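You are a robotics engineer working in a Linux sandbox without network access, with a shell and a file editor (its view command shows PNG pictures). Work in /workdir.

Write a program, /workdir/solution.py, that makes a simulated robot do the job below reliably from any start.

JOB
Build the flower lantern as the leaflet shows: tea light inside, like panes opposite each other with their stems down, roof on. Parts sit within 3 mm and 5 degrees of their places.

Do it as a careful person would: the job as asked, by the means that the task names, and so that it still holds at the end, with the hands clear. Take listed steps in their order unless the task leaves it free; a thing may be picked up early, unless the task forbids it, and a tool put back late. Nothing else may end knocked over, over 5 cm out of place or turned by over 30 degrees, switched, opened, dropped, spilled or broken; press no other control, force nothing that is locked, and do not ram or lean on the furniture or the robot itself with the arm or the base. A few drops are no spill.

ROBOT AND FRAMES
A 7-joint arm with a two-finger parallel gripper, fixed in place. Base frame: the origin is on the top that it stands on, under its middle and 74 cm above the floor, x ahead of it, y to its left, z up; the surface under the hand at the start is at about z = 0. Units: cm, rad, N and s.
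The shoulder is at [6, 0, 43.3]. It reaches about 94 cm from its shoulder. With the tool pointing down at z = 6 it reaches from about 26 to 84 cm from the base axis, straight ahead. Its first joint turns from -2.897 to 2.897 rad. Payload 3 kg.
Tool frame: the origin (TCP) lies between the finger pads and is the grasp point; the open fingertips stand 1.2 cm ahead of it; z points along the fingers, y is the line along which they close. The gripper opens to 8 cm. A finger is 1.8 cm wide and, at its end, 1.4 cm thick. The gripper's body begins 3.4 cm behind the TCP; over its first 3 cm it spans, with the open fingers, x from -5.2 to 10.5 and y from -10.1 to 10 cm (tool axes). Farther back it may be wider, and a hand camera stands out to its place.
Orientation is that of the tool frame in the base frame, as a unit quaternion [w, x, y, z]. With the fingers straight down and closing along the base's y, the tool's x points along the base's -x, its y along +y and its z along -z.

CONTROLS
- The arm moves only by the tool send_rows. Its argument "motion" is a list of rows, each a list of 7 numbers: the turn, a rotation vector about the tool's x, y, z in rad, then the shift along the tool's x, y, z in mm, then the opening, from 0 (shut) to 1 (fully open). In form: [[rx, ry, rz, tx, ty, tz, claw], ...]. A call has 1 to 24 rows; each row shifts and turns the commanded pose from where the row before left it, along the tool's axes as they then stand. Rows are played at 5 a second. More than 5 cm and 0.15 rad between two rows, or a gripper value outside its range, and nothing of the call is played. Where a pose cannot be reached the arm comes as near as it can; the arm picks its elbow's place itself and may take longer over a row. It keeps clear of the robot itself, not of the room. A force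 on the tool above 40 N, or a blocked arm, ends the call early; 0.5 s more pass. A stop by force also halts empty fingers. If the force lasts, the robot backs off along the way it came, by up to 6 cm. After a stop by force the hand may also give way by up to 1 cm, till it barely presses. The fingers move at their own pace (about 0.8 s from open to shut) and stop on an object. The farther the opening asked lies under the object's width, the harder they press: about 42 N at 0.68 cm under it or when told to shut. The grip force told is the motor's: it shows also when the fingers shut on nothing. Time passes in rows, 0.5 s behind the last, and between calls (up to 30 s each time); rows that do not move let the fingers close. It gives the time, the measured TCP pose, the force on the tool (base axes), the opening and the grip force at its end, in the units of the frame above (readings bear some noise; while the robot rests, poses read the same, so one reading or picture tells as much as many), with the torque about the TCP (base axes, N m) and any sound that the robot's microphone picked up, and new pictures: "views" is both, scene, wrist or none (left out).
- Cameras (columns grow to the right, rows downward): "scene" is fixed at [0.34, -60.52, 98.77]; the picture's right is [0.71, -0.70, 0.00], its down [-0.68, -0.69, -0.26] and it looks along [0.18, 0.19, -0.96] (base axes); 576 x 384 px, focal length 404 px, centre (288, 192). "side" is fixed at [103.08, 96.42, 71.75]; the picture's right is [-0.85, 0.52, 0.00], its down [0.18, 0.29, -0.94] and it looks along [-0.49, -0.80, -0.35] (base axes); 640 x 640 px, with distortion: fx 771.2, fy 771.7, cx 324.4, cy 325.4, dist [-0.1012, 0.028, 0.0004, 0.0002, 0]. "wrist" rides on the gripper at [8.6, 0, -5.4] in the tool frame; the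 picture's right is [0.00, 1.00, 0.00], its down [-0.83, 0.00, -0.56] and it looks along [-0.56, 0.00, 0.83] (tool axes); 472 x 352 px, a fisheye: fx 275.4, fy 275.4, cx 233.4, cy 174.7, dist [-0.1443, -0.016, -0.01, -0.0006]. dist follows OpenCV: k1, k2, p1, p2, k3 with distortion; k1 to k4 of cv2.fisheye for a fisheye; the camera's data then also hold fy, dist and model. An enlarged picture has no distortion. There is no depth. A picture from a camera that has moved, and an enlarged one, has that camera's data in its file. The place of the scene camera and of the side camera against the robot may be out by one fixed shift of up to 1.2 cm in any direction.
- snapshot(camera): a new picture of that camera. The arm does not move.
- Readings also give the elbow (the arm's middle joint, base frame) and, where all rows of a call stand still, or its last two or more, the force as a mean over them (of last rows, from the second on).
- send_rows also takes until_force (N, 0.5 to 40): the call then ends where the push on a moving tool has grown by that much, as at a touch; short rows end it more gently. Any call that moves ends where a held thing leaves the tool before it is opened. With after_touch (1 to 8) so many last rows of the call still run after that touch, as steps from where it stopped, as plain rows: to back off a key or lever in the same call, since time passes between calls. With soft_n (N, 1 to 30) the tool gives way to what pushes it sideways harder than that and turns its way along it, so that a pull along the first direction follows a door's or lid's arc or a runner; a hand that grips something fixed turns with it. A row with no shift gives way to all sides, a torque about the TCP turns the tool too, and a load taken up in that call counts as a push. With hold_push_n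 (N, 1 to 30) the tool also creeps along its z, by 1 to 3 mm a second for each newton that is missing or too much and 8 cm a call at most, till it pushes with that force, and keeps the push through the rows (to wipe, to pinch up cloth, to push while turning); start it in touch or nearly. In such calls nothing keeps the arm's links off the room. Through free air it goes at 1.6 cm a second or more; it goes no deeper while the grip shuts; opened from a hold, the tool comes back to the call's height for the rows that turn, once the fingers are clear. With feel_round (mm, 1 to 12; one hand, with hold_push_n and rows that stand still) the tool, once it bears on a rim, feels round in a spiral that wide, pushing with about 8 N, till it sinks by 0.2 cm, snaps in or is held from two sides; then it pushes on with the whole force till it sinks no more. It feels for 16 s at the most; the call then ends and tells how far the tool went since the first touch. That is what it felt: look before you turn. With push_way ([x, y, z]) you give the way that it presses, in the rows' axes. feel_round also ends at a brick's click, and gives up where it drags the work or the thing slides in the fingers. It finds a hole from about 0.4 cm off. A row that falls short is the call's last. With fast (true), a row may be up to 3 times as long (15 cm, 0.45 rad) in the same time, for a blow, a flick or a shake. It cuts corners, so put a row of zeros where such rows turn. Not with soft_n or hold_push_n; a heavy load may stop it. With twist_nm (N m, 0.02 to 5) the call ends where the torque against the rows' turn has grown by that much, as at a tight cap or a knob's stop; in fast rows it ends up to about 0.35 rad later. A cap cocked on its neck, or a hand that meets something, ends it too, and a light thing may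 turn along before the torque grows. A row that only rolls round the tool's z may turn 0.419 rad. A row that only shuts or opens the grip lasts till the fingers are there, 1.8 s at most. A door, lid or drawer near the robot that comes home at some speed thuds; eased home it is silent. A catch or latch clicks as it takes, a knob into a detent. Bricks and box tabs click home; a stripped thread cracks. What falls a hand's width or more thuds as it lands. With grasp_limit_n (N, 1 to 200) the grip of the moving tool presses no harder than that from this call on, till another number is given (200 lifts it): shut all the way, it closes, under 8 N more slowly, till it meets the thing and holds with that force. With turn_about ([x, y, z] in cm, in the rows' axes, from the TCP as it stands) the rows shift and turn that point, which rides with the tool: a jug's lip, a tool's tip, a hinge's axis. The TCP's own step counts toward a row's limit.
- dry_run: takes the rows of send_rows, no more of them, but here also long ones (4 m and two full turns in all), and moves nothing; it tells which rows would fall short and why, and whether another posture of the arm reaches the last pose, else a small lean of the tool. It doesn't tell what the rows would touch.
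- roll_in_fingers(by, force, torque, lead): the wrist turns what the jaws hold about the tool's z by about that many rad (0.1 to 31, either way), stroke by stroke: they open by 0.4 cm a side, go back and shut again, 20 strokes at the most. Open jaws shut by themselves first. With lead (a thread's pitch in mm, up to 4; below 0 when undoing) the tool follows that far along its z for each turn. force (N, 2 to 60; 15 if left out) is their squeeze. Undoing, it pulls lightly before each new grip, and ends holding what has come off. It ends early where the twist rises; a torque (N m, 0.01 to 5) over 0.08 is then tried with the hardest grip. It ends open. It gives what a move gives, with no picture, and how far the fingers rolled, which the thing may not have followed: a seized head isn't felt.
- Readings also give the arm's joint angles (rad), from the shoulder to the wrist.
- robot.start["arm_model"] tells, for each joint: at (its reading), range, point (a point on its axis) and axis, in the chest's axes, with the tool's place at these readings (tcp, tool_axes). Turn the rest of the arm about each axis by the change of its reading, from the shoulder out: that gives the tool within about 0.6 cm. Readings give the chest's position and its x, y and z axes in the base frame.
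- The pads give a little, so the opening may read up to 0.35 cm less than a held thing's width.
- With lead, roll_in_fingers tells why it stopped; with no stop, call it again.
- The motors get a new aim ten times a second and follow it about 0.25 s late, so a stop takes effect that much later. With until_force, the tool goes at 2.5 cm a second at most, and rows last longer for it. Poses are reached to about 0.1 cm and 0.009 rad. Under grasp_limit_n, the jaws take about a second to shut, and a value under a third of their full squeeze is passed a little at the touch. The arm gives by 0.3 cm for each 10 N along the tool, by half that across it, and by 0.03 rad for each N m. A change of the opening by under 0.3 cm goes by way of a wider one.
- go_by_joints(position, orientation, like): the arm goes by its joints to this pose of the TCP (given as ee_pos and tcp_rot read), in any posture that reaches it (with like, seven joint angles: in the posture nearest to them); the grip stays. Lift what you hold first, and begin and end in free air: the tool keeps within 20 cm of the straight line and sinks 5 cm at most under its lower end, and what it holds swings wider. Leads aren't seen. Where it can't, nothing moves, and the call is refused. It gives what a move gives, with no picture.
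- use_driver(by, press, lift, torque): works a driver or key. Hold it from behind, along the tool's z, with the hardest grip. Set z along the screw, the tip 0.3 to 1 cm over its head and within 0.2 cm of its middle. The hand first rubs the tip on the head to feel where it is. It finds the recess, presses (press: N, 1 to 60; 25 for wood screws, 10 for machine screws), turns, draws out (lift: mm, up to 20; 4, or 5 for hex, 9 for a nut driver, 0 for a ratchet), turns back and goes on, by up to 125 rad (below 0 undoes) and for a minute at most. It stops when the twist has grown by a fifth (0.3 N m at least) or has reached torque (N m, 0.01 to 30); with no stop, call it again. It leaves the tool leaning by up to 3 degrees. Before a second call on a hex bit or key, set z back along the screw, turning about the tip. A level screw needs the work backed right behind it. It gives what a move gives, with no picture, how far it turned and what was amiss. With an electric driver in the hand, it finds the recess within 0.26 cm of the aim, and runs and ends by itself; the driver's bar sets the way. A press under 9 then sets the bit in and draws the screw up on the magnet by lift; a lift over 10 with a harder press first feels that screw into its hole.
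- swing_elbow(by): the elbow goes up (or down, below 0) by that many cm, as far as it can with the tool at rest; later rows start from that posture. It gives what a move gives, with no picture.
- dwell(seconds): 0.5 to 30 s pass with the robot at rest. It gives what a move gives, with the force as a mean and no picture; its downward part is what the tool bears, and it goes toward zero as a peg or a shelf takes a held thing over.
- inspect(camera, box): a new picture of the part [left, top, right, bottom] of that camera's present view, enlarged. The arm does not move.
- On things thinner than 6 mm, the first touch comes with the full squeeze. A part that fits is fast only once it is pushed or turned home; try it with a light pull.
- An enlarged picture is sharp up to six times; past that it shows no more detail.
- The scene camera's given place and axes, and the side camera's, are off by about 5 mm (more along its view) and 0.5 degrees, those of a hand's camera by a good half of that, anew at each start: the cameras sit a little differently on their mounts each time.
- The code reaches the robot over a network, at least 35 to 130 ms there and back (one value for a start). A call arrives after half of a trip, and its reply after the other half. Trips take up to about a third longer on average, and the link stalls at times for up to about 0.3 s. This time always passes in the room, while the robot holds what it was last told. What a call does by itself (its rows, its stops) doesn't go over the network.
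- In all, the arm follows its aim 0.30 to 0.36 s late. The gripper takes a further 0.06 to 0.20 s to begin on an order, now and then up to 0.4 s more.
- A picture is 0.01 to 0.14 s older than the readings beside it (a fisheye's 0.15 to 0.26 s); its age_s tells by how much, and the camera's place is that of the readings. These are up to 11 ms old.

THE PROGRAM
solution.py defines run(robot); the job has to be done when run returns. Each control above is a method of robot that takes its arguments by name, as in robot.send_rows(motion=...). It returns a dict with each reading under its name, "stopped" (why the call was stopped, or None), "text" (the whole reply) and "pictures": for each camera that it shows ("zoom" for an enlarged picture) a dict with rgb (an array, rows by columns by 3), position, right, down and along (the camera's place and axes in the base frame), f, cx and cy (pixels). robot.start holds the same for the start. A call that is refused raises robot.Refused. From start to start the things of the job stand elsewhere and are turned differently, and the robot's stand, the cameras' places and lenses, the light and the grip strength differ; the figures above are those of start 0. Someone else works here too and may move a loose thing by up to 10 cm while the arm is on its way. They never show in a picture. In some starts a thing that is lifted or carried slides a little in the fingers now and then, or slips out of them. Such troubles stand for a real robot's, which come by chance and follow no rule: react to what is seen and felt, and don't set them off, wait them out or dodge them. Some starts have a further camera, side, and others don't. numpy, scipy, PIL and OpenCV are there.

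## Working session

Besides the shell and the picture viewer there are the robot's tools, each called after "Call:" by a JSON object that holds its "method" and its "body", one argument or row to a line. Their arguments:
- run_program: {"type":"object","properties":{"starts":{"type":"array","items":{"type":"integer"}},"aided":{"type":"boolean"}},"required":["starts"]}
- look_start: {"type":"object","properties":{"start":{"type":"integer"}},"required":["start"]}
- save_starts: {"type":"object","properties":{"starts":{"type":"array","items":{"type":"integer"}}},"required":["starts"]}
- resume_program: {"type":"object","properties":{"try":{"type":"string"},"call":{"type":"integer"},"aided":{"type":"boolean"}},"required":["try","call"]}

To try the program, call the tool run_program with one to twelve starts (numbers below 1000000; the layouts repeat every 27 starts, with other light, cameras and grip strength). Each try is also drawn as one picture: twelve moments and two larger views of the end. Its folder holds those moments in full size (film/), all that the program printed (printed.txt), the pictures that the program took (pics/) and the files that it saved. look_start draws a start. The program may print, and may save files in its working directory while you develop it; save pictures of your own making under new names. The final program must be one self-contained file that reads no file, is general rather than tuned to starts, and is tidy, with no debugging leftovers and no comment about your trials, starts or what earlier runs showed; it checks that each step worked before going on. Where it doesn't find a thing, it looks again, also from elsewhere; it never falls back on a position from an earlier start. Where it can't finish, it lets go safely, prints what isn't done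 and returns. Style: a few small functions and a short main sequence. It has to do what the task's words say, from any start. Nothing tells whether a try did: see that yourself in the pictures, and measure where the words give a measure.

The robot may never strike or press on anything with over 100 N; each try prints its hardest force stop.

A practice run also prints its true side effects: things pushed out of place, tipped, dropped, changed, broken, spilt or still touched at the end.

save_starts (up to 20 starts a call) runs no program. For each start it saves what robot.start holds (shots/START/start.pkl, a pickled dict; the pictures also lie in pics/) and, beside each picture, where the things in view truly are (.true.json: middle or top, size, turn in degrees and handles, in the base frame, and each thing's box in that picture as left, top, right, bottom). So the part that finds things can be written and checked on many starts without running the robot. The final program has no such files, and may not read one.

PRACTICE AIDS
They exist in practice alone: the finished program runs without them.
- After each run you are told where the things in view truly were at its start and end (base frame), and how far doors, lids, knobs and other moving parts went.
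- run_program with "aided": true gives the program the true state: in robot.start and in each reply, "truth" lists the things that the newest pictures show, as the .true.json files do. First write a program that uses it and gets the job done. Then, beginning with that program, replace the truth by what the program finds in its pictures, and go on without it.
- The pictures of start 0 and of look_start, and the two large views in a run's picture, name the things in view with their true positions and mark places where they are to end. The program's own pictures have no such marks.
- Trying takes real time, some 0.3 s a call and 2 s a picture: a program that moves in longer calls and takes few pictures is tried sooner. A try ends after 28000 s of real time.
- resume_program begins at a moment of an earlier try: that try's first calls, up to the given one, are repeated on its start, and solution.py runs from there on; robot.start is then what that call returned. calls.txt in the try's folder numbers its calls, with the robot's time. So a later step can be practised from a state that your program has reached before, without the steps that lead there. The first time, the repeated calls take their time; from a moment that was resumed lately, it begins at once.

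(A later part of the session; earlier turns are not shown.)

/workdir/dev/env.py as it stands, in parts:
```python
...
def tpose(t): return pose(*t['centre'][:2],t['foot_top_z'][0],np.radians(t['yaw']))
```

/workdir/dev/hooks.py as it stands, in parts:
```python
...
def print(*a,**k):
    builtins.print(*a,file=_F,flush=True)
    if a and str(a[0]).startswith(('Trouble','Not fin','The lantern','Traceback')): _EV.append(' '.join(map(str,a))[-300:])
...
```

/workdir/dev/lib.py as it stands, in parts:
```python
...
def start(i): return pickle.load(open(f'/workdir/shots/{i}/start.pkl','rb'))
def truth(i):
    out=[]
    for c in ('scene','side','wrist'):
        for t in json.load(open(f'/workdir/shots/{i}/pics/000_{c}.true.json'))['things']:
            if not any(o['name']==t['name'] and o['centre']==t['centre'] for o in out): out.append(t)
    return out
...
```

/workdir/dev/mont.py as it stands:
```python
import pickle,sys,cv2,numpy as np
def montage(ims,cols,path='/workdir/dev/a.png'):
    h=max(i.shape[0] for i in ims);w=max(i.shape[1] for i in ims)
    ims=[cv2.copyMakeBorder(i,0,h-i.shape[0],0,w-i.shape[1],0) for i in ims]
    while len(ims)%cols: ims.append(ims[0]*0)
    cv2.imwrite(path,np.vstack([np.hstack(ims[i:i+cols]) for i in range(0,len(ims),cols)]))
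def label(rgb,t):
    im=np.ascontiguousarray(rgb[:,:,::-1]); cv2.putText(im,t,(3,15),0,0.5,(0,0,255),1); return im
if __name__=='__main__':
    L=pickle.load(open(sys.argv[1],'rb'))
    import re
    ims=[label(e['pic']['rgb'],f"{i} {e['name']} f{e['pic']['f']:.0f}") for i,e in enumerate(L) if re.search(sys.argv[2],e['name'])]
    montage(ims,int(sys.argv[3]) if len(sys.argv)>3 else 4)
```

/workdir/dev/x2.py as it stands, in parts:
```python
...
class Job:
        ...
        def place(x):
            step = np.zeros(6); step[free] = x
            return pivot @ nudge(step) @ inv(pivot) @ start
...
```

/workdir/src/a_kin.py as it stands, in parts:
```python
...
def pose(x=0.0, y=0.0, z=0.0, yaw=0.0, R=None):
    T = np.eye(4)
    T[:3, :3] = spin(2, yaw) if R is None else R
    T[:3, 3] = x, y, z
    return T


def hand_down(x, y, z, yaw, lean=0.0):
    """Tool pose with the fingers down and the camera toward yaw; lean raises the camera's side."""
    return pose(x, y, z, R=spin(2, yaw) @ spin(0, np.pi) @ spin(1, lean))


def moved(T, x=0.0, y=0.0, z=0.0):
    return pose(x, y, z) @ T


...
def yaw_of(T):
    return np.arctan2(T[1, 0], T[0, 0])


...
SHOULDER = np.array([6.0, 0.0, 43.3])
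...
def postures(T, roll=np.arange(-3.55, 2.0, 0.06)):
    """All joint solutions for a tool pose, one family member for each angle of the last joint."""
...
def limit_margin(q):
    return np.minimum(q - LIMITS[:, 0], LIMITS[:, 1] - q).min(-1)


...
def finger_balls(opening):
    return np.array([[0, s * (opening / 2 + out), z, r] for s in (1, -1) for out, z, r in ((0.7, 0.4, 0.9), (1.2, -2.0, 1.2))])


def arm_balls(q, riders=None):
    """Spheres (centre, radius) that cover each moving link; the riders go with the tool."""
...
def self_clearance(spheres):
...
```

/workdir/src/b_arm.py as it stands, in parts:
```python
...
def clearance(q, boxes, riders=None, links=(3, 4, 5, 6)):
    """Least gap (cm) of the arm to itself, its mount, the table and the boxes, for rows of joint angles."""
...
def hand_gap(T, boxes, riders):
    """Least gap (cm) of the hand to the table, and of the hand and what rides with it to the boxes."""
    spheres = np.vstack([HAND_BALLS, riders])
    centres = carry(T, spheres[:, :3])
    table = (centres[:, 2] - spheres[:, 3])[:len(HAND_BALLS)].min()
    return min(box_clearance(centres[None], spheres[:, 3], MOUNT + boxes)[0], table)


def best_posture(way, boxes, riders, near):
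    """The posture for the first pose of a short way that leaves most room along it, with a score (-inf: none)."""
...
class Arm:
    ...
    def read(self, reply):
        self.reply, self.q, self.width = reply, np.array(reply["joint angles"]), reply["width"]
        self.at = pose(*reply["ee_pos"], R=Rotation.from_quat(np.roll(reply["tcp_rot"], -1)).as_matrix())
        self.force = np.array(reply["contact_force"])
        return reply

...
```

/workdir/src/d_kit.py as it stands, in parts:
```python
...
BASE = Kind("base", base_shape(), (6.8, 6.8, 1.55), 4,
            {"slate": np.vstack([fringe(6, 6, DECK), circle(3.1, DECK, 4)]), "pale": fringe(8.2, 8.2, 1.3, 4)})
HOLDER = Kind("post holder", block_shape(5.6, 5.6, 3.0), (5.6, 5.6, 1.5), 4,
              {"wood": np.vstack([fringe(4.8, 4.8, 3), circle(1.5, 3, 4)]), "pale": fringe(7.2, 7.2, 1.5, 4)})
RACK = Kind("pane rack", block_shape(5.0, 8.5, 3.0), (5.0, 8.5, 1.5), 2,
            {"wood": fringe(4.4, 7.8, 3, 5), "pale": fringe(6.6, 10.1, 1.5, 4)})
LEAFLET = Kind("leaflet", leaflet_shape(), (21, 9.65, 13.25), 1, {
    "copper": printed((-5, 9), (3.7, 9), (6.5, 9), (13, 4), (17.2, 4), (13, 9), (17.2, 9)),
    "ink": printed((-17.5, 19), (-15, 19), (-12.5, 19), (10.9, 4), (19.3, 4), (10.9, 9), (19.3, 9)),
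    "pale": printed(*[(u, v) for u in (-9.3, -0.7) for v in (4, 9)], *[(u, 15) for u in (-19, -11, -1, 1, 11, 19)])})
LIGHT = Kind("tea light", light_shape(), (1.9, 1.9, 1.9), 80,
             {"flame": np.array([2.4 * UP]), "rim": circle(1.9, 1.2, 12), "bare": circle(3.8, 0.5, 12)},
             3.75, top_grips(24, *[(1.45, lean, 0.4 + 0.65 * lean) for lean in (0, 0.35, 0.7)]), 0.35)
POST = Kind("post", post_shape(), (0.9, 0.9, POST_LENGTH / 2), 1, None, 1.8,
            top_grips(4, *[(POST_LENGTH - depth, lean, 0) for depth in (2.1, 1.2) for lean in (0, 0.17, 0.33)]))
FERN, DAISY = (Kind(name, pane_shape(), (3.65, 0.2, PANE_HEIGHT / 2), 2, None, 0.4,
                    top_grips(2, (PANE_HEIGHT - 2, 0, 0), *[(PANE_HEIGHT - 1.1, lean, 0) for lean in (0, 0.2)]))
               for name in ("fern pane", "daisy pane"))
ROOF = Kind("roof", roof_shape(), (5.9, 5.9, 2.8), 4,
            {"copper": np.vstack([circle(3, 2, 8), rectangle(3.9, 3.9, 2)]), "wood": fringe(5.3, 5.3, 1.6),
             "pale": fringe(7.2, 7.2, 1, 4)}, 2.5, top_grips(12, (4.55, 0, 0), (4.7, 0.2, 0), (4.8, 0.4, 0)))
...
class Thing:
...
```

```bash
cd /workdir && cat src/e_bench.py src/f_job.py
```

```text
# ---------------------------------------------------------------- seeing what is where

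CROWDED = (pose(z=13.5), (200, 200, 13.5))  # the space in which things may stand
FLAT = (0.5, 0.5, 0, 0, 0, 0.06)  # how far a fit may shift and turn a thing, along and about its x, y and z
LOOSE = (0.2, 0.2, 0.2, 0.02, 0.02, 0.04)


def around(step):
    return [pose(x * step, y * step) for x, y in ((0, 0), (1, 0), (-1, 0), (0, 1), (0, -1))]


def azimuth(point):
    return np.arctan2(point[1], point[0] - SHOULDER[0])


def lookout(angle, radius):
    return np.array([SHOULDER[0] + radius * np.cos(angle), radius * np.sin(angle), 0])


class Bench:
    """The things on the table as they were last seen, and the ways to look at them."""

    def __init__(self, robot):
        self.robot, self.arm, self.lens = robot, Arm(robot), robot.start["pictures"]["wrist"]
        self.mount = inv(self.arm.at) @ View(self.lens).camera
        self.things, self.built, self.base, self.held, self.in_hand = [], [], None, None, None

    def loose(self, kind):
        return [t for t in self.things if t.kind is kind and t is not self.held and t not in self.built]

    def boxes(self, skip=None):
        return [box for t in self.things if t not in (self.held, skip) for box in t.boxes()]

    def riders(self):
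        """Spheres round the fingers and what they hold."""
        if self.held is None:
            return finger_balls(self.arm.opening)
        spheres = self.held.kind.spheres()
        return np.vstack([finger_balls(self.arm.width), np.column_stack([carry(self.in_hand, spheres[:, :3]), spheres[:, 3]])])

    def view_from(self, point, distance, yaws, leans=(0, 0.3, -0.3), boxes=None):
        """Brings the hand's camera to a distance from a point, with the handiest of these yaws and leans."""
        boxes, riders, options = boxes or self.boxes(), self.riders(), []
        for yaw in yaws:
            for lean in leans:
                T = hand_down(0, 0, 0, yaw, lean)
                T[:3, 3] = point - carry(T @ self.mount, [0, -0.1 * distance, distance])
                if hand_gap(T, boxes, riders) > 2:
                    score, q = best_posture([T], boxes, riders, self.arm.q)
                    options.append((score - 0.1 * abs(lean - leans[0]), q))
        score, q = max(options, key=lambda o: o[0], default=(-np.inf, None))
        if score == -np.inf:
            if distance > 55:
                raise Trouble("there is no place to look from")
            return self.view_from(point, distance + 6, yaws, leans, boxes)
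        self.arm.travel(q, boxes, riders)
        self.arm.read(self.robot.dwell(seconds=0.5))

    def picture(self, *things):
        """A new picture of the hand's camera, enlarged on the things if they are small in it."""
        wide = View(self.lens, self.arm.at @ self.mount)
        pixels = wide.project(np.vstack([t.outline() for t in things] or [[0, 0, 0]]))
        pixels = pixels[wide.shows(pixels)]
        if things and len(pixels) and np.ptp(pixels, axis=0).max() < 300:
            box = np.r_[np.clip(pixels.min(0) - 22, 0, wide.size - 50), np.clip(pixels.max(0) + 22, 50, wide.size)]
            return View(self.robot.inspect(camera="wrist", box=box.astype(int).tolist())["pictures"]["zoom"], wide.camera)
        return View(self.robot.snapshot(camera="wrist")["pictures"]["wrist"], wide.camera)

    def hiders(self, group):
        if self.held:
            self.held.place = self.arm.at @ self.in_hand
        return [(t.kind.shape, t.place) for t in self.things if t not in group] + [(hand_shape(self.arm.width), self.arm.at)]

    def locate(self, thing, view, spread, guesses=(np.eye(4),), pivot=None, reaches=(12, 8, 5, 3, 2, 2)):
        """Fits a thing's edges to a picture, from each guessed move about the pivot. Tells whether it is plainly
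        there, and then moves it to where it is seen. The base takes along what is built on it."""
        group = [thing] + (self.built if thing.kind is BASE else [])
        hiders, pivot = self.hiders(group), thing.place if pivot is None else pivot
        free = np.eye(6)[np.flatnonzero(spread)]

        def scene(move):
            shapes = [(t.kind.shape, move @ t.place) for t in group]
            return [(view, view.camera, *s, hiders + [o for o in shapes if o is not s]) for s in shapes]

        def fit_from(guess):
            x, share = fit(lambda x: scene(pivot @ guess @ nudge(x @ free) @ inv(pivot)), free @ spread, reaches)
            return share, pivot @ guess @ nudge(x @ free) @ inv(pivot)

        thing.share, move = max(map(fit_from, guesses), key=lambda result: result[0])
        if thing.share < thing.kind.plain:
            return False
        for t in group:
            t.place = move @ t.place
        return True

    def confirm(self, kind, place, wide):
        """Lists a thing at about this place, if both a wide and an enlarged picture show its edges there."""
        thing = Thing(kind, place)
        if kind is BASE and self.base:
            thing = self.base
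            move = max((place @ side for side in SIDES), key=lambda T: T[:3, 0] @ thing.place[:3, 0]) @ inv(thing.place)
        else:
            move = np.eye(4)
        group = [thing] + (self.built if kind is BASE else [])
        before = [t.place for t in group]
        for t in group:
            t.place = move @ t.place
        if (wide.shows(wide.project(thing.outline())).mean() > 0.7
                and self.locate(thing, wide, (1, 1, 0, 0, 0, 0.1), around(1), reaches=(6, 4, 3, 2, 2))
                and self.locate(thing, self.picture(thing), FLAT)):
            self.things += group
            return True
        for t, place in zip(group, before):
            t.place = place
        return False

    def survey(self):
        """Finds the things anew from high above, and looks from further places while some are missing."""
        in_use = [t.kind for t in self.built + [self.held] if t]
        evidence = {kind: 0 for kind in (LEAFLET, BASE, ROOF, RACK, HOLDER, LIGHT) if kind not in in_use}
        boxes, leaflets, seen_from = self.boxes() or [CROWDED], self.loose(LEAFLET), []
        leads = [(self.base.place if self.base else self.arm.at)[:3, 3]]
        tour = [lookout(azimuth(leads[0]) + turn, radius) for radius in (40, 58) for turn in (0, 0.8, -0.8, 1.6, -1.6)]
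        self.things = [self.held] if self.held else []
        while evidence and len(seen_from) < 12:
            spots = [lookout(azimuth(p), np.clip(np.linalg.norm((p - SHOULDER)[:2]), 36, 58)) for p in leads + tour]
            spots = [p for p in spots if abs(azimuth(p)) < 2 and all(np.linalg.norm(p - o) > 10 for o in seen_from)]
            if not spots:
                break
            seen_from.append(spots[0])
            self.view_from(spots[0], 50, azimuth(spots[0]) + np.arange(-2, 3) * 0.6, (0.6,), boxes)
            wide, fixed = self.picture(), View(self.robot.snapshot(camera="scene")["pictures"]["scene"])
            boxes, leads = [CROWDED], []
            for kind in list(evidence):
                evidence[kind] += spot_scores(wide, kind) + 0.5 * spot_scores(fixed, kind)
                places = likely_places(evidence[kind], kind, self.boxes() + MOUNT[2:])
                if any(self.confirm(kind, place, wide) for place in places):
                    del evidence[kind]
                else:
                    leads.append(places[0][:3, 3])
        self.things += leaflets if LEAFLET in evidence else []
        if BASE in evidence:
            raise Trouble("the base isn't to be seen")
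        self.base = self.loose(BASE)[0]
        self.guess_stock()

    def guess_stock(self):
        """Takes every hole and slot as filled until a closer look says otherwise."""
        self.things += [Thing(POST, holder.place @ hole) for holder in self.loose(HOLDER) for hole in HOLES]
        self.things += [Thing(FERN, rack.place @ slot) for rack in self.loose(RACK) for slot in SLOTS]

    def calibrate(self):
        """Measures how the camera sits on the hand, and the base's place, from three sides of the base."""
        base, shots, first = self.base, [], yaw_of(self.arm.at)
        for k in range(3):
            self.view_from(base.middle(), 22, first + k * 2.1 + np.array([0, 0.35, -0.35]))
            shots.append((self.picture(base), self.arm.at, self.hiders([base])))

        def scene(x):
            return [(view, T @ self.mount @ nudge(x[:6]), BASE.shape, base.place @ pose(x[6], x[7], 0, x[8]), hiders)
                    for view, T, hiders in shots]

        x, share = fit(scene, [0.3] * 3 + [0.006] * 3 + [0.3, 0.3, 0.03], (20, 16, 12, 8, 5, 3, 2, 2))
        if share < 0.7:
            raise Trouble("the base isn't where it was")
        self.mount, base.place = self.mount @ nudge(x[:6]), base.place @ pose(x[6], x[7], 0, x[8])

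    def read_flower(self, pane, view):
        """Tells a fern pane from a daisy pane by the colours on its face; False if the picture leaves it open."""
        points = carry(pane.place, [(x, 0, z) for x in np.linspace(-2.6, 2.6, 14) for z in np.linspace(1, 9.6, 22)])
        eye, pixels = view.camera[:3, 3], view.project(points)
        seen = view.shows(pixels)
        for shape, T in self.hiders([pane]):
            seen &= ~hidden(carry(inv(T), eye), carry(inv(T), points), shape.solids)
        if seen.sum() < 60 or abs(carry(inv(pane.place), eye)[1]) < 4:
            return False
        tones = view.sample(view.tones(), pixels[seen])
        green, pink = likeness(tones, "green").mean(), likeness(tones, "pink").mean()
        pane.kind = FERN if green > pink else DAISY
        return max(green, pink) > 1.6 * min(green, pink)

    def take_stock(self, kind):
        """Looks closely at the posts' holder or the panes' rack: what stands in it, and how it is turned."""
        kinds = (POST,) if kind is HOLDER else (FERN, DAISY)
        for holder in self.loose(kind):
            open_ones = [t for k in kinds for t in self.loose(k)]
            expected = 4 - sum(t.kind in kinds for t in self.built + [self.held] if t)
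            yaws = yaw_of(holder.place) + (np.arange(8) * np.pi / 4 if kind is HOLDER else np.array([1, 2, 4, 5, 1.5, 4.5]) * np.pi / 3)
            for _ in range(3):
                if len(open_ones) <= 4 - expected:
                    break
                self.view_from(holder.middle() + 6 * UP, 28, yaws)
                view = self.picture(holder, *open_ones)
                yaws = [y for y in yaws if abs(wrap(y - yaw_of(self.arm.at))) > 1] or yaws
                for part in list(open_ones):
                    guesses = SIDES if kind is HOLDER else around(0.3)
                    if self.locate(part, view, (0.3, 0.3, 0, 0, 0, 0.04), guesses) and (kind is HOLDER or self.read_flower(part, view)):
                        open_ones.remove(part)
            self.things = [t for t in self.things if t not in open_ones]


# ---------------------------------------------------------------- building

RISE = 4.4  # the hand pauses this far over a grip
SLIDES = [pose(0, 0, -drop) for drop in (0, 0.5, 1.0, 1.5, 2.0, -0.5)]


class Builder(Bench):
    """Picks parts up and sets them in their seats."""

    def plan_seat(self, in_hand, targets, near, skip=None):
        """The handiest of the (seat, pose) targets for a part held so: score, seat, pose and the posture above it."""
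        boxes, plans = self.boxes(skip), [(-np.inf, None, None, None)]
        for lift, cost in ((3.2, 0), (1.6, 0.1)):
            for seat, T in targets:
                way = [moved(self.base.place @ T, z=h) @ inv(in_hand) for h in (seat.depth + lift, seat.depth / 2, 0)]
                score, q = best_posture(way, boxes, np.zeros((0, 4)), near)
                plans.append((score - cost, seat, T, q))
            if max(p[0] for p in plans) > 0.15:
                break
        return max(plans, key=lambda p: p[0])

    def plan_grip(self, part, targets):
        """The best grip with which the part can be both taken and set in, and the posture above it."""
        boxes, fingers, picks = self.boxes(part), finger_balls(part.kind.width + 1.7), []
        for grip, cost in part.kind.grips:
            score, q = best_posture([moved(part.place @ grip, z=RISE), part.place @ grip], boxes, fingers, self.arm.q)
            picks.append((score - cost + self.arm.rng.normal(0, self.whim), grip, q))
        plans = []
        for score, grip, q in sorted(picks, key=lambda p: -p[0]):
            if score == -np.inf or sum(p[0] > -np.inf for p in plans) >= 5:
                break
            plans.append((score + self.plan_seat(inv(grip), targets, q, part)[0], grip, q))
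        score, grip, q = max(plans, key=lambda p: p[0], default=(-np.inf, None, None))
        if score == -np.inf:
            raise Trouble(f"the {part.kind.name} can't be gripped so that it can be set in")
        return grip, q

    def see_held(self):
        """Checks that the part is still in the fingers, and measures how it sits there."""
        part, arm = self.held, self.arm
        if arm.width < part.kind.width / 2:
            raise Trouble(f"the {part.kind.name} has slipped out")
        part.place = arm.at @ self.in_hand
        view, spread = self.picture(part), (0.15, 0.05, 0.3, 0.01, 0.03, 0.02)
        slides = [inv(arm.at) @ slide @ arm.at for slide in SLIDES]
        if not self.locate(part, view, spread, slides, arm.at):
            swings = [nudge([0, 0, 0, 0, turn, 0]) @ slide for turn in np.arange(-0.4, 0.41, 0.08) for slide in slides]
            self.locate(part, view, spread, swings, arm.at)
        self.in_hand = inv(arm.at) @ part.place

    def pick(self, part, targets):
        arm, kind = self.arm, part.kind
        grip, q = self.plan_grip(part, targets)
        arm.grip(kind.width + 1.7)
        arm.travel(q, self.boxes(), self.riders())
        arm.line(moved(part.place @ grip, z=RISE))
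        if not self.locate(part, self.picture(part), (0.3, 0.3, 0, 0.003, 0.003, 0.04), around(0.5)):
            raise Trouble(f"the {kind.name} isn't where it was")
        arm.line(moved(part.place @ grip, z=RISE - 0.7))
        if not arm.line(part.place @ grip, step=0.5, until_force=7):
            raise Trouble(f"the fingers don't get round the {kind.name}")
        if not kind.width * 0.6 < arm.grip(0) < kind.width + 0.3:
            arm.grip(kind.width + 1.7)
            raise Trouble(f"the fingers missed the {kind.name}")
        self.held, self.in_hand, self.origin = part, inv(arm.at) @ part.place, part.place
        arm.line(moved(arm.aim, z=RISE), step=0.7)
        self.see_held()
        short = self.origin[2, 3] + RISE - part.place[2, 3]
        if short > 0.7:
            arm.line(moved(arm.aim, z=min(short, 2.5)), step=0.7)

    def lower(self, T, depth):
        """Lowers the held part by feel into a seat that is so deep; tells whether it went home."""
        arm = self.arm

        def off():
            return (arm.at @ self.in_hand - T)[:3, 3]

        free = arm.line(moved(T, z=depth + 0.6) @ inv(self.in_hand), step=0.5, until_force=4)
        for _ in range(3):
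            if free and np.linalg.norm(off()[:2]) > 0.04:
                free = arm.line(moved(arm.aim, *(-0.8 * off()[:2]), -0.1), until_force=4)
        free = free and arm.line(moved(arm.aim, z=depth - 0.6 - off()[2]), step=0.1, until_force=4, rest=2)
        if free and off()[2] > 1.2:
            free = arm.line(moved(arm.aim, z=0.7 - off()[2]), step=0.5, until_force=8, rest=2)
        free = free and arm.line(moved(arm.aim, z=-1.2 - off()[2]), step=0.1, until_force=5, rest=2)
        return not free and off()[2] < 0.25 + 0.04 * depth and arm.width > self.held.kind.width / 2

    def let_go(self):
        part, self.held = self.held, None
        part.place = self.arm.at @ self.in_hand
        self.arm.grip(part.kind.width + 1.2)
        self.arm.line(moved(self.arm.aim, z=RISE + 0.6), step=1)

    def put(self, targets):
        """Sets the held part into one of the targets, looking anew and searching round it at each try."""
        arm, part, planned = self.arm, self.held, None
        for tries in range(20):
            while planned is None or np.linalg.norm(turn_of(inv(planned) @ self.in_hand)) > 0.08:
                planned = self.in_hand
                score, seat, T, q = self.plan_seat(planned, targets, arm.q)
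                if score == -np.inf:
                    raise Trouble(f"the {part.kind.name}'s seat can't be reached")
                arm.travel(q, self.boxes(), self.riders())
                arm.read(self.robot.dwell(seconds=0.5))
                self.see_held()
            if not self.locate(self.base, self.picture(self.base, *self.built), (0.1, 0.1, 0, 0, 0, 0.01), reaches=(8, 5, 3, 2)):
                raise Trouble("the base isn't where it was")
            reach, turn = 0.06 * np.sqrt(max(tries - 1, 0)), 2.4 * tries
            if self.lower(moved(self.base.place @ T, reach * np.cos(turn), reach * np.sin(turn)), seat.depth):
                self.let_go()
                return self.seated(part.kind, [(seat, T)], part)
            arm.line(moved(arm.aim, z=max(1, seat.depth + 1.4 + T[2, 3] - (arm.at @ self.in_hand)[2, 3])), step=0.7)
            self.see_held()
        raise Trouble(f"the {part.kind.name} doesn't go in")

    def seated(self, kind, targets, known=None):
        """The seat among the targets in which a new picture shows such a part at home, if any."""
        self.things = [t for t in self.things if t is not known]
        parts = {seat: Thing(kind, self.base.place @ T) for seat, T in targets}
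        view = self.picture(*parts.values())
        for seat, part in parts.items():
            home = part.place
            if self.locate(part, view, LOOSE, [pose(z=h) for h in np.arange(0, min(seat.depth, 3) + 0.1, 0.5)]):
                self.things.append(part)
                miss = inv(home) @ part.place
                if np.linalg.norm(miss[:2, 3]) < 0.25 and miss[2, 3] < 0.35 and np.linalg.norm(miss[:2, 2]) < 0.06:
                    part.place = home
                    self.built.append(part)
                    return seat

    def regroup(self):
        """After a trouble: backs off, notes whether the part is still held, and looks at everything again."""
        arm = self.arm
        arm.read(self.robot.dwell(seconds=1))
        if self.held and arm.width < self.held.kind.width / 2:
            self.things.remove(self.held)
            self.held = None
        if arm.at[2, 3] < 38:
            arm.line(moved(arm.aim, z=RISE if self.things else 38 - arm.at[2, 3]), step=1.5)
        self.survey()
        if not self.calibrated:
            self.calibrate()
            self.calibrated = True
        self.take_stock(HOLDER)
        self.take_stock(RACK)

    def install(self, kind, seats):
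        """Brings a part of this kind into one of the seats, starting over after a trouble; gives that seat."""
        targets = [(seat, T) for seat in seats for T in seat.poses]
        for attempt in range(6):
            self.whim = 0.04 * attempt
            try:
                if attempt or not self.calibrated:
                    self.regroup()
                if attempt and not self.held:
                    self.view_from(self.base.middle() + 5 * UP, 28, np.arange(8) * np.pi / 4, (0.3, 0, 0.6))
                    seat = self.seated(kind, targets)
                    if seat:
                        return seat
                if not self.held:
                    if not self.loose(kind):
                        raise Trouble(f"no {kind.name} is to be seen")
                    self.pick(max(self.loose(kind), key=lambda t: np.linalg.norm(t.middle() - SHOULDER)), targets)
                seat = self.put(targets)
                if seat:
                    return seat
                raise Trouble(f"the {kind.name} isn't seen in its seat")
            except Trouble as trouble:
                print("Trouble:", trouble)
        raise Trouble(f"the {kind.name} isn't in its place")

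    calibrated, whim, origin = False, 0.0, None

    def leave(self):
        """Sets down what is still held where it came from, and takes the hand clear."""
        if self.held and self.arm.width > self.held.kind.width / 2:
            seat = Seat([inv(self.base.place) @ self.origin], 2.2)
            try:
                self.put([(seat, seat.poses[0])])
            except Trouble:
                if self.held:
                    self.arm.line(moved(self.arm.aim, z=-self.arm.at[2, 3]), step=0.3, until_force=4)
                    self.let_go()
        self.arm.line(moved(self.arm.aim, z=5))


def run(robot):
    builder, sockets = Builder(robot), list(SOCKETS)
    steps = [(LIGHT, [RING])] + [(POST, sockets)] * 4
    steps += [(FERN, [GROOVES[0]]), (FERN, [GROOVES[2]]), (DAISY, [GROOVES[1]]), (DAISY, [GROOVES[3]]), (ROOF, [TOP])]
    try:
        while steps:
            kind, seats = steps[0]
            seats.remove(builder.install(kind, seats))
            steps.pop(0)
        print("The lantern is built.")
    except Trouble as trouble:
        print(f"Not finished, as {trouble}. Still to set in:", ", ".join(kind.name for kind, _ in steps))
    builder.leave()
```

```bash
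cd /workdir && cat dev/mk.sh dev/hooks.py dev/spy.py dev/env.py dev/t12.py dev/inhand.py
```

```text
cd /workdir; cat src/[a-g]_*.py dev/spy.py dev/hooks.py > solution.py; python3 -c "import solution"

import builtins
_F=open('log.txt','w'); _EV=[]
def print(*a,**k):
    builtins.print(*a,file=_F,flush=True)
    if a and str(a[0]).startswith(('Trouble','Not fin','The lantern','Traceback')): _EV.append(' '.join(map(str,a))[-300:])
_NAMES={'base':'base','tea light':'light','post':'grooved','fern pane':'n pane','daisy pane':'y pane','roof':'roof','leaflet':'leaflet','post holder':'post holder','pane rack':'pane holder'}
def _err(self,thing):
    key=_NAMES.get(thing.kind.name,thing.kind.name[-4:]); key=' pane' if key.endswith(' pane') else key
    T=[t for t in (LOG[-1]['truth'] or LOG[-2]['truth'] or [] if len(LOG)>1 else []) if key in t['name']]
    if not T: return ''
    t=min(T,key=lambda t:np.linalg.norm(thing.middle()-t['centre']))
    return f"ERR {(thing.middle()-t['centre']).round(2)} yaw {np.degrees(wrap(yaw_of(thing.place)-np.radians(t['yaw']),2*np.pi/thing.kind.turns)):.1f} tilt {t['tilt']}"
_locate=Bench.locate
def locate(self,thing,view,*a,**k):
    before=thing.place; ok=_locate(self,thing,view,*a,**k); D=inv(before)@thing.place
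    print('LOC',sys._getframe(1).f_code.co_name,thing.kind.name,'ok' if ok else 'NO','%.2f'%thing.share,'pic',[i for i,e in enumerate(LOG) if e['pic'] is view.picture],'f%.0f'%view.f,thing.middle().round(1),'d',D[:3,3].round(2),turn_of(D).round(3),_err(self,thing))
    if LOG: LOG[-1].setdefault('fits',[]).append((thing.kind.name,before,thing.place,view.camera,self.arm.at))
    return ok
import sys
Bench.locate=locate
def _wrap(cls,name,fmt):
    f=getattr(cls,name)
    def g(self,*a,**k):
        r=f(self,*a,**k); print(name.upper(),fmt(self,r,*a)); return r
    setattr(cls,name,g)
_wrap(Builder,'lower',lambda s,r,T,d:f"{r} {s.held.kind.name} {show(inv(T)@s.arm.at@s.in_hand)}")
_wrap(Builder,'plan_grip',lambda s,r,p,t:f"{p.kind.name} h {r[0][2,3]:.1f} lean {np.arcsin(r[0][2,0]):.2f} q {r[1].round(2)}")
_wrap(Bench,'read_flower',lambda s,r,p,v:f"{r} {p.kind.name} {p.middle().round(1)}")
_wrap(Bench,'calibrate',lambda s,r:f"{s.mount[:3,3]} {_err(s,s.base)}")
_wrap(Bench,'survey',lambda s,r:f"{[t.kind.name for t in s.things]}")
_run=run
def run(robot):
    try: _run(Spy(robot))
    except Exception: print(traceback.format_exc())
    finally: pickle.dump(LOG,open('log.pkl','wb'))
    builtins.print('\n'.join(_EV))


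import pickle, time, traceback
np.set_printoptions(precision=3,suppress=True,linewidth=200)
LOG=[]
class Spy:
    def __init__(s,r): s.r=r; s.start=r.start; s.Refused=r.Refused; s.n=0; s.truth=r.start.get('truth'); s.last=r.start; s.fix()
    def fix(s):
        if 'wrist' not in s.start.get('pictures',{}):
            a=s.r.snapshot(camera='wrist'); b=s.r.snapshot(camera='scene'); s.start=dict(s.start); s.start['pictures']={**a['pictures'],**b['pictures']}; s.start['truth']=b.get('truth')
    def __getattr__(s,name):
        f=getattr(s.r,name)
        def call(**kw):
            s.n+=1
            try: r=f(**kw)
            except s.Refused as e:
                print('  ',s.n,name,'REFUSED',e,np.round(kw.get('position',0),1),'from',np.round(s.last['joint angles'],2),'to',np.round(kw.get('like',0),2)); raise
            if r.get('truth'): s.truth=r['truth']
            for c,p in r.get('pictures',{}).items():
                LOG.append(dict(n=s.n,name=c,pic=p,ee=s.last['ee_pos'],rot=s.last['tcp_rot'],truth=r.get('truth'),kw=kw,width=s.last['width']))
            if name=='dry_run' and 'fall short' in r['text']: print('  ',s.n,'dry',r['text'][:150])
            if 'ee_pos' in r:
                s.last=r
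                extra={k:v for k,v in r.items() if k not in ('text','truth','pictures','time_s','ee_pos','tcp_rot','contact_force','wrist_torque','width','grip_force','joint angles','elbow','chest position','chest axes','stopped') and 'allow' not in k and 'stopped in' not in k}
                F=extra.pop('mean force',r['contact_force'])
                print('  ',s.n,name[:4],r['time_s'],r['ee_pos'],'F',np.round(F,1),'T',r['wrist_torque'],'w',r['width'],r['grip_force'],*(('q',np.array(r['joint angles']).round(2),'dq %.2f'%np.abs(np.array(kw['like'])-r['joint angles']).max()) if 'like' in kw else ()),(r['stopped'] or '')[:60],extra or '')
            return r
        return call
def tpose(t): return pose(*t['centre'][:2],t['foot_top_z'][0],np.radians(t['yaw']))
def show(T): return f"{T[:3,3].round(2)} yaw {np.degrees(yaw_of(T)):.1f} up {T[:2,2].round(3)}"
import sys,pickle,json,glob; sys.path.insert(0,'/workdir/dev')
for _f in ('a_kin','b_arm','c_see','d_kit'): exec(open(f'/workdir/src/{_f}.py').read())
from lib import start,truth
from mont import montage,label
np.set_printoptions(precision=2,suppress=True,linewidth=200)
def tpose(t): return pose(*t['centre'][:2],t['foot_top_z'][0],np.radians(t['yaw']))
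exec(open('/workdir/dev/env.py').read())
import time
N={'base':BASE,'light':LIGHT,'grooved':POST,'fern':FERN,'daisy':DAISY,'roof':ROOF,'leaflet':LEAFLET,'post holder':HOLDER,'pane holder':RACK}
def fingers(o): return np.array([[0, s * (o/2 + dy), z, r] for s in (1, -1) for dy, z, r in ((0.7, 0.4, 0.9), (1.2, -2.0, 1.2))])
RISE=4.4
for i in map(int,sys.argv[1:]):
    th=[Thing(next(k for n,k in N.items() if n in t['name']),tpose(t)) for t in truth(i)]
    B=th[0].place; q0=np.array(start(i)['joint angles']); out=[]; t0=time.time()
    socks=[B@pose(yaw=k*QUARTER)@pose(-PITCH,-PITCH,SOCKET_FLOOR) for k in range(4)]
    get=lambda k:sorted([t for t in th if t.kind is k],key=lambda t:-np.linalg.norm(t.place[:2,3]-SHOULDER[:2]))
    jobs=[(get(LIGHT)[0],[B@pose(z=DECK,yaw=k*np.pi/6) for k in range(12)],.5)]+[(p,socks,1.65) for p in get(POST)]
    jobs+=[(p,[B@pose(yaw=k*QUARTER)@pose(0,-PITCH,DECK,f) for f in (0,np.pi)],10.65) for p,k in zip(get(FERN)+get(DAISY),(0,2,1,3))]+[(get(ROOF)[0],[B@pose(z=EAVES-.95,yaw=k*QUARTER) for k in range(4)],.95)]
    for p,seats,entry in jobs:
        boxes=[b for t in th if t is not p for b in t.boxes()]
        picks=[]
        for g,c in p.kind.grips:
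            T=p.place@g; s,q=best_posture([moved(T,z=RISE),T],boxes,fingers(p.kind.width+1.6),q0)
            if q is not None and s>-9: picks.append((s-c,g,q))
        plans=[]
        for s,g,q in sorted(picks,key=lambda p:-p[0])[:6]:
            for k,seat in enumerate(seats):
                T=seat@g; s2,q2=best_posture([moved(T,z=entry+3.5),moved(T,z=entry/2),T],boxes,np.zeros((0,4)),q)
                if s2>-9: plans.append((s+s2,s,g,q,k,q2))
        if not plans: out.append(f'{p.kind.name[:3]} NONE({len(picks)})'); continue
        tot,s,g,q,k,q0=max(plans,key=lambda p:p[0]); p.place=seats[k]
        if p.kind is POST: socks.pop(k)
        out.append(f'{p.kind.name[:1]} {s:.2f}/{tot-s:.2f} h{g[2,3]:.1f} l{np.arcsin(g[2,0]):.1f}')
    print(i,'%.0fs'%(time.time()-t0),' | '.join(out),flush=True)
import sys,pickle
exec(open('/workdir/src/a_kin.py').read())
np.set_printoptions(precision=2,suppress=True,linewidth=200)
for f in sys.argv[1:]:
    L=pickle.load(open(f+'/log.pkl','rb')); prev=None
    for i,e in enumerate(L):
        if not e['truth']: continue
        E=pose(*e['ee'],R=Rotation.from_quat(np.roll(e['rot'],-1)).as_matrix())
        c=[t for t in e['truth'] if any(k in t['name'] for k in ('light','grooved','n pane','y pane','roof'))]
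        if not c: continue
        top=lambda t:np.r_[t['centre'][:2],t['foot_top_z'][1]]
        t=min(c,key=lambda t:np.linalg.norm(top(t)-e['ee']))
        w={'light':3.7,'grooved':1.8,'pane':.38,'roof':2.5}
        if not any(k in t['name'] and abs(v-e['width'])<.2 for k,v in w.items()): prev=None; continue
        p=carry(inv(E),t['centre'])
        if prev is not None and np.linalg.norm(p-prev)>0.16: print(f[-12:],i,e['n'],t['name'],'in hand',prev,'->',p,'tilt',t['tilt'],'ee',e['ee'])
        prev=p
```

```bash
cd /workdir && cat > dev/t14.py <<'EOF'
exec(open('/workdir/dev/env.py').read())
N={'base':BASE,'light':LIGHT,'grooved':POST,'fern':FERN,'daisy':DAISY,'roof':ROOF,'leaflet':LEAFLET,'post holder':HOLDER,'pane holder':RACK}
for i in map(int,sys.argv[1:]):
    th=[Thing(next(k for n,k in N.items() if n in t['name']),tpose(t)) for t in truth(i)]
    for t in th:
        if t.kind not in (POST,FERN,DAISY): print(t.kind.name,t.place[:3,3],np.degrees(yaw_of(t.place)).round())
    L=[t for t in th if t.kind is LIGHT][0]
    boxes=[b for t in th if t is not L for b in t.boxes()]
    p=L.place[:3,3]; az=np.arctan2(p[1],p[0]-6)
    print(az,np.linalg.norm(p-SHOULDER))
    for lean in (0,0.2,0.35,0.5,0.6,0.7,0.8,0.9,-0.2,-0.35,-0.5,-0.6,-0.7,-0.8,-0.9):
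      for yaw in (az,az+np.pi):
        T=hand_down(p[0],p[1],1.45,yaw,lean)@pose(z=-(0.4+0.65*abs(lean)))
        q=postures(T); 
        if len(q): print(lean,round(yaw-az,1),len(q),limit_margin(q).max().round(3),q[limit_margin(q).argmax()],'gap',hand_gap(T,boxes,finger_balls(5.4)).round(2),best_posture([moved(T,z=4.4),T],boxes,finger_balls(5.4),q[0])[0])
EOF
python3 dev/t14.py 4; python3 -c "
import pickle;s=pickle.load(open('shots/4/start.pkl','rb'));print(s['arm_model'])"
```

```text
base [ 42.6 -29.6   0. ] -67.0
tea light [ 83.3 -34.6   0. ] -19.0
roof [  9.4 -24.3   0. ] 4.0
post holder [ 25.2 -19.5   0. ] -6.0
-0.4208618968953455 95.11750627513318
0.6 0.0 13 0.109 [-0.43  1.61  0.01  0.69 -0.02  0.24 -3.13] gap 2.62 -inf
0.7 0.0 16 0.111 [-0.42  1.61  0.01  0.76 -0.02  0.08 -3.13] gap 2.03 -inf
0.8 0.0 17 0.077 [-0.42  1.64  0.    0.75 -0.01 -0.05 -3.13] gap 1.4 -inf
0.9 0.0 7 0.006 [-0.42  1.71 -0.    0.68 -0.01 -0.15 -3.13] gap 0.75 -inf
-0.6 3.1 12 0.109 [-0.42  1.61 -0.01  0.69  0.02  0.24 -0.01] gap -0.29 -inf
-0.7 3.1 18 0.111 [-0.42  1.61 -0.    0.76  0.02  0.08 -0.01] gap -1.4 -inf
-0.8 3.1 19 0.077 [-0.42  1.64 -0.    0.75  0.01 -0.05 -0.01] gap -2.52 -inf
-0.9 3.1 7 0.006 [-0.42  1.71  0.    0.68  0.01 -0.15 -0.01] gap -3.63 -inf
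{'at': [-0.79517, -0.07226, -0.01623, 2.38482, -0.00157, 0.82903, -0.80983], 'range': [[-2.86234, 2.86234], [-1.72788, 1.72788], [-2.86234, 2.86234], [0.10472, 3.03687], [-2.86234, 2.86234], [-0.57596, 3.12414], [-3.64774, 2.07694]], 'point': [[6.0, 0.0, 0.0], [6.0, 0.0, 0.0], [4.4, 1.63, 31.52], [10.07, -4.34, 32.12], [33.41, -28.9, 12.26], [33.41, -28.9, 12.26], [39.48, -35.27, 1.56]], 'axis': [[0.0, 0.0, 1.0], [0.714, 0.7002, 0.0], [-0.0506, 0.0516, 0.9974], [0.7252, 0.6885, 0.0012], [0.5082, -0.5342, -0.6756], [0.7245, 0.6893, 0.0], [-0.0001, 0.0, -1.0]], 'slides': [False, False, False, False, False, False, False], 'tcp': [39.48, -35.27, -8.44], 'tool_axes': [[-1.0, 0.0005, 0.0001], [0.0005, 1.0, 0.0], [-0.0001, 0.0, -1.0]]}
```

```bash
cd /workdir && cat >> dev/t14.py <<'EOF'
    for lean in (0.6,0.7,0.8):
        T=hand_down(p[0],p[1],1.45,az,lean)@pose(z=-(0.4+0.65*abs(lean)))
        for X in (T,moved(T,z=4.4)):
            q=postures(X); print(lean,len(q),limit_margin(q).max(),clearance(q,boxes,links=(3,4,5)).max(),self_clearance(arm_balls(q)).max())
        q=postures(T); sp=arm_balls(q[limit_margin(q).argmax()][None]); print(np.c_[sp[5][0][0],sp[5][1]], np.c_[sp[4][0][0],sp[4][1]])
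EOF
python3 dev/t14.py 4 | tail -45; python3 -c "
import json;print([ (t['name'],t['centre']) for t in json.load(open('shots/4/'+[f for f in __import__('os').listdir('shots/4') if 'true' in f][0]))]) " 2>/dev/null; ls shots/4 shots/4/pics
```

```text
-0.4208618968953455 95.11750627513318
0.6 0.0 13 0.109 [-0.43  1.61  0.01  0.69 -0.02  0.24 -3.13] gap 2.62 -inf
0.7 0.0 16 0.111 [-0.42  1.61  0.01  0.76 -0.02  0.08 -3.13] gap 2.03 -inf
0.8 0.0 17 0.077 [-0.42  1.64  0.    0.75 -0.01 -0.05 -3.13] gap 1.4 -inf
0.9 0.0 7 0.006 [-0.42  1.71 -0.    0.68 -0.01 -0.15 -3.13] gap 0.75 -inf
-0.6 3.1 12 0.109 [-0.42  1.61 -0.01  0.69  0.02  0.24 -0.01] gap -0.29 -inf
-0.7 3.1 18 0.111 [-0.42  1.61 -0.    0.76  0.02  0.08 -0.01] gap -1.4 -inf
-0.8 3.1 19 0.077 [-0.42  1.64 -0.    0.75  0.01 -0.05 -0.01] gap -2.52 -inf
-0.9 3.1 7 0.006 [-0.42  1.71  0.    0.68  0.01 -0.15 -0.01] gap -3.63 -inf
0.6 13 0.1093692941195028 -1.729836778968084 24.631265487694602
0.6 21 0.3113100878167361 2.726630968705349 24.917021878191417
[[ 70.16 -28.72  22.49   4.6 ]
 [ 72.22 -29.64  19.19   4.6 ]
 [ 74.29 -30.57  15.89   4.6 ]
 [ 76.35 -31.49  12.58   4.6 ]] [[ 56.53 -14.02  26.22   3.  ]
 [ 59.25 -15.22  23.54   3.  ]
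 [ 61.96 -16.43  20.86   3.  ]
 [ 64.68 -17.63  18.18   3.  ]
 [ 67.95 -21.27  14.18   5.  ]
 [ 66.75 -24.02  14.2    5.  ]
 [ 65.55 -26.77  14.22   5.  ]]
0.7 16 0.11127994667834828 -3.505037805714853 24.397993896104243
0.7 21 0.303960954581169 0.8487691719453236 24.661595030844477
[[ 68.27 -27.87  21.     4.6 ]
 [ 70.63 -28.93  17.94   4.6 ]
 [ 72.98 -29.98  14.88   4.6 ]
 [ 75.33 -31.03  11.82   4.6 ]] [[ 56.12 -13.8   25.04   3.  ]
 [ 58.68 -14.94  22.19   3.  ]
 [ 61.24 -16.08  19.34   3.  ]
 [ 63.8  -17.23  16.49   3.  ]
 [ 66.84 -20.77  12.22   5.  ]
 [ 65.64 -23.52  12.25   5.  ]
 [ 64.44 -26.27  12.27   5.  ]]
0.8 17 0.07705711503916057 -3.7395790166038703 24.071417693803962
0.8 26 0.2772747067851231 0.5278521210533142 24.935141074736013
[[ 66.53 -27.09  19.3    4.6 ]
 [ 69.14 -28.26  16.51   4.6 ]
 [ 71.76 -29.44  13.73   4.6 ]
 [ 74.38 -30.61  10.94   4.6 ]] [[ 55.57 -13.52  23.35   3.  ]
 [ 58.04 -14.63  20.41   3.  ]
 [ 60.52 -15.75  17.48   3.  ]
 [ 63.   -16.86  14.54   3.  ]
 [ 65.91 -20.36  10.15   5.  ]
 [ 64.71 -23.1   10.18   5.  ]
 [ 63.51 -25.85  10.2    5.  ]]
shots/4:
pics
start.pkl

shots/4/pics:
000_scene.json
000_scene.png
000_scene.true.json
000_side.json
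000_side.png
000_side.true.json
000_wrist.json
000_wrist.png
000_wrist.true.json
```

```bash
cd /workdir && cat dev/lib.py; python3 - <<'EOF'
exec(open('/workdir/dev/env.py').read())
for t in truth(4): print(t['name'],t['centre'],t['yaw'])
EOF
```

```text
import pickle, json, numpy as np, cv2
def start(i): return pickle.load(open(f'/workdir/shots/{i}/start.pkl','rb'))
def truth(i):
    out=[]
    for c in ('scene','side','wrist'):
        for t in json.load(open(f'/workdir/shots/{i}/pics/000_{c}.true.json'))['things']:
            if not any(o['name']==t['name'] and o['centre']==t['centre'] for o in out): out.append(t)
    return out
def proj(p,X):
    X=np.asarray(X,float)-p['position']
    x,y,z=X@np.array(p['right']),X@np.array(p['down']),X@np.array(p['along'])
    if p.get('model')=='fisheye':
        r=np.hypot(x,y); t=np.arctan2(r,z); k=p['dist']
        s=t*(1+k[0]*t**2+k[1]*t**4+k[2]*t**6+k[3]*t**8)/np.maximum(r,1e-9)
        a,b=x*s,y*s
    else:
        a,b=x/z,y/z
        if 'dist' in p:
            k=p['dist'];r2=a*a+b*b;s=1+k[0]*r2+k[1]*r2*r2+k[4]*r2**3
            a,b=a*s+2*k[2]*a*b+k[3]*(r2+2*a*a), b*s+k[2]*(r2+2*b*b)+2*k[3]*a*b
    return np.stack([p['f']*a+p['cx'],p.get('fy',p['f'])*b+p['cy']],-1)
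def ortho(p,z,x0,x1,y0,y1,s):
    xs,ys=np.meshgrid(np.arange(x0,x1,1/s),np.arange(y1,y0,-1/s))
    uv=proj(p,np.stack([xs,ys,xs*0+z],-1)).astype(np.float32)
    return cv2.remap(p['rgb'],uv[...,0]-.5,uv[...,1]-.5,cv2.INTER_CUBIC)
slate lantern base [42.6, -29.6, 1.6] -67.0
battery tea light [83.3, -34.6, 1.9] -19.0
grooved post [21.9, -22.1, 7.2] -6.0
grooved post [22.6, -16.2, 7.2] 84.0
grooved post [27.9, -22.8, 7.2] 84.0
grooved post [28.5, -16.8, 7.2] 174.0
fern pane [66.1, -23.8, 6.1] -8.0
daisy pane [66.7, -19.4, 6.1] -8.0
fern pane [67.3, -15.0, 6.1] -8.0
daisy pane [68.0, -10.7, 6.1] -8.0
lantern roof [9.4, -24.3, 2.8] 4.0
post holder [25.2, -19.5, 1.5] -6.0
```

View /workdir/shots/4/pics/000_scene.png

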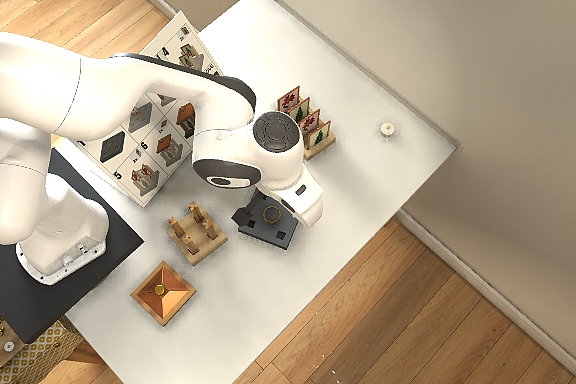

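```bash
cd /workdir && cat > dev/t14.py <<'EOF'
exec(open('/workdir/dev/env.py').read())
N={'base':BASE,'light':LIGHT,'grooved':POST,'fern':FERN,'daisy':DAISY,'roof':ROOF,'leaflet':LEAFLET,'post holder':HOLDER,'pane holder':RACK}
for i in map(int,sys.argv[1:]):
    th=[Thing(next(k for n,k in N.items() if n in t['name']),tpose(t)) for t in truth(i)]
    L=[t for t in th if t.kind is LIGHT][0]
    boxes=[b for t in th if t is not L for b in t.boxes()]
    p=L.place[:3,3]; az=np.arctan2(p[1],p[0]-6)
    for lean in (0.45,0.5,0.55,0.6,0.65,0.7,0.8):
      row=[]
      for d in np.arange(-0.6,0.9,0.13):
        T=hand_down(p[0],p[1],1.45,az+d,lean)@pose(z=-(0.4+0.65*abs(lean)))
        q=postures(T); q=q[limit_margin(q)>0.02]
        row.append(clearance(q,boxes,links=(3,4,5)).max() if len(q) else -9)
      print(lean,np.array(row).round(1))
EOF
python3 dev/t14.py 4
```

```text
0.45 [-9 -9 -9 -9 -9 -9 -9 -9 -9 -9 -9 -9]
0.5 [-9 -9 -9 -9 -9 -9 -9 -9 -9 -9 -9 -9]
0.55 [-9.  -9.  -9.  -1.8 -1.2 -0.7 -0.3 -9.  -9.  -9.  -9.  -9. ]
0.6 [-9.  -9.  -2.5 -2.4 -2.  -1.5 -1.  -0.4 -9.  -9.  -9.  -9. ]
0.65 [-9.  -3.3 -3.  -3.2 -2.9 -2.4 -1.9 -1.2 -9.  -9.  -9.  -9. ]
0.7 [-9.  -3.1 -3.5 -3.8 -3.7 -3.2 -2.8 -9.   0.2 -9.  -9.  -9. ]
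0.8 [-3.6 -3.8 -3.3 -2.3 -3.  -3.8 -3.9 -1.5 -0.3  1.1 -9.  -9. ]
```

```bash
cd /workdir && sed -i 's/top_grips(24, \*\[(1.45, lean, 0.4 + 0.65 \* lean) for lean in (0, 0.35, 0.7)\])/top_grips(48, *[(1.45, lean, 0.4 + 0.65 * lean) for lean in (0, 0.3, 0.55, 0.7, 0.8, 0.9)])/' src/d_kit.py && grep -n "top_grips(48" src/d_kit.py && time python3 dev/t12.py 4 && sh dev/mk.sh
```

```text
111:             3.75, top_grips(48, *[(1.45, lean, 0.4 + 0.65 * lean) for lean in (0, 0.3, 0.55, 0.7, 0.8, 0.9)]), 0.35)
4 5s t -0.11/0.28 h2.1 l0.7 | p 0.22/0.31 h10.2 l0.0 | p 0.26/0.30 h10.2 l0.0 | p 0.25/0.27 h10.2 l0.0 | p 0.28/0.25 h10.2 l0.0 | f 0.27/0.28 h8.5 l0.0 | f 0.27/0.28 h8.5 l0.0 | d 0.30/0.28 h8.5 l0.0 | d 0.34/0.23 h8.5 l0.0 | r 0.29/0.31 h4.5 l0.0
real	0m5.119s
user	0m5.213s
sys	0m0.108s
```

Call:
{"method": "run_program", "body": {
  "starts": [0,5],
  "aided": true
}}

```text
start 0: the program ran to its end; ended at 456 s after 333 calls; force stops 0; side effects: none; picture: runs/012_start0/film.png
truly, at the start (base frame, cm): slate lantern base middle [20.1, -41.1, 1.6], turned -77.0 degrees; battery tea light middle [33.1, -41.4, 1.9], turned 162.0 degrees; grooved post middle [24.5, -19.2, 7.2], turned -100.0 degrees; grooved post middle [30.4, -20.3, 7.2], turned -10.0 degrees; grooved post middle [23.4, -25.1, 7.2], turned -10.0 degrees; grooved post middle [29.3, -26.2, 7.2], turned 80.0 degrees; fern pane middle [22.0, -65.1, 6.1], turned -76.0 degrees; daisy pane middle [26.3, -64.0, 6.1], turned -76.0 degrees; fern pane middle [30.5, -62.9, 6.1], turned -76.0 degrees; daisy pane middle [34.8, -61.8, 6.1], turned -76.0 degrees; lantern roof middle [25.3, -3.8, 2.8], turned -67.0 degrees; lantern leaflet middle [54.0, -40.2, 13.3], turned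 -84.0 degrees; post holder middle [26.9, -22.7, 1.5], turned -100.0 degrees
truly, at the end (base frame, cm): slate lantern base middle [20.1, -41.1, 1.6], turned -77.0 degrees; battery tea light middle [20.1, -41.1, 4.5], turned 145.0 degrees; grooved post middle [23.3, -36.1, 7.1], turned -167.0 degrees; grooved post middle [15.1, -38.0, 7.1], turned -77.0 degrees; grooved post middle [17.0, -46.2, 7.1], turned 13.0 degrees; grooved post middle [25.2, -44.3, 7.1], turned 103.0 degrees; fern pane middle [19.2, -37.0, 7.9], turned 13.0 degrees; daisy pane middle [16.1, -42.1, 7.9], turned -77.0 degrees; fern pane middle [21.0, -45.2, 7.9], turned 13.0 degrees; daisy pane middle [24.2, -40.1, 7.9], turned -77.0 degrees; lantern roof middle [20.1, -41.1, 15.1], turned 103.0 degrees; post holder middle [26.9, -22.7, 1.5], turned -100.0 degrees; pane holder middle [28.4, -63.5, 1.5], turned -76.0 degrees; lantern leaflet middle [54.0, -40.2, 13.3], turned -84.0 degrees
Trouble: no fern pane is to be seen
The lantern is built.

start 5: the program ran to its end; ended at 544 s after 367 calls; force stops 0; side effects: none; picture: runs/012_start5/film.png
truly, at the start (base frame, cm): slate lantern base middle [37.6, 8.9, 1.6], turned 177.0 degrees; battery tea light middle [51.8, 26.4, 1.9], turned -138.0 degrees; grooved post middle [18.1, 15.3, 7.2], turned -14.0 degrees; grooved post middle [19.6, 21.2, 7.2], turned 76.0 degrees; grooved post middle [24.0, 13.9, 7.2], turned 76.0 degrees; grooved post middle [25.4, 19.7, 7.2], turned 166.0 degrees; fern pane middle [66.9, 7.4, 6.1], turned 13.0 degrees; daisy pane middle [65.9, 11.6, 6.1], turned 13.0 degrees; fern pane middle [64.9, 15.9, 6.1], turned 13.0 degrees; daisy pane middle [63.9, 20.2, 6.1],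 turned 13.0 degrees; lantern roof middle [6.4, 32.4, 2.8], turned -6.0 degrees; lantern leaflet middle [39.8, 47.3, 13.3], turned 6.0 degrees; post holder middle [21.8, 17.5, 1.5], turned -14.0 degrees
truly, at the end (base frame, cm): slate lantern base middle [37.6, 8.9, 1.6], turned 177.0 degrees; battery tea light middle [46.3, 28.3, 1.9], turned -135.0 degrees; grooved post middle [33.6, 13.4, 7.1], turned -93.0 degrees; grooved post middle [42.0, 12.9, 7.1], turned 177.0 degrees; grooved post middle [41.6, 4.5, 7.1], turned 87.0 degrees; grooved post middle [33.2, 5.0, 7.1], turned -3.0 degrees; fern pane middle [41.8, 8.7, 7.9], turned -93.0 degrees; daisy pane middle [37.4, 4.7, 7.9], turned -3.0 degrees; fern pane middle [33.4, 9.2, 7.9], turned -93.0 degrees; daisy pane middle [37.8, 13.2, 7.9], turned -3.0 degrees; lantern roof middle [37.5, 8.9, 15.1], turned -93.0 degrees; post holder middle [21.7, 17.5, 1.5], turned -14.0 degrees; pane holder middle [65.4, 13.8, 1.5], turned 13.0 degrees; lantern leaflet middle [39.8, 47.3, 13.3], turned 6.0 degrees
Trouble: the tea light isn't where it was
Trouble: the roof has slipped out
The lantern is built.
```

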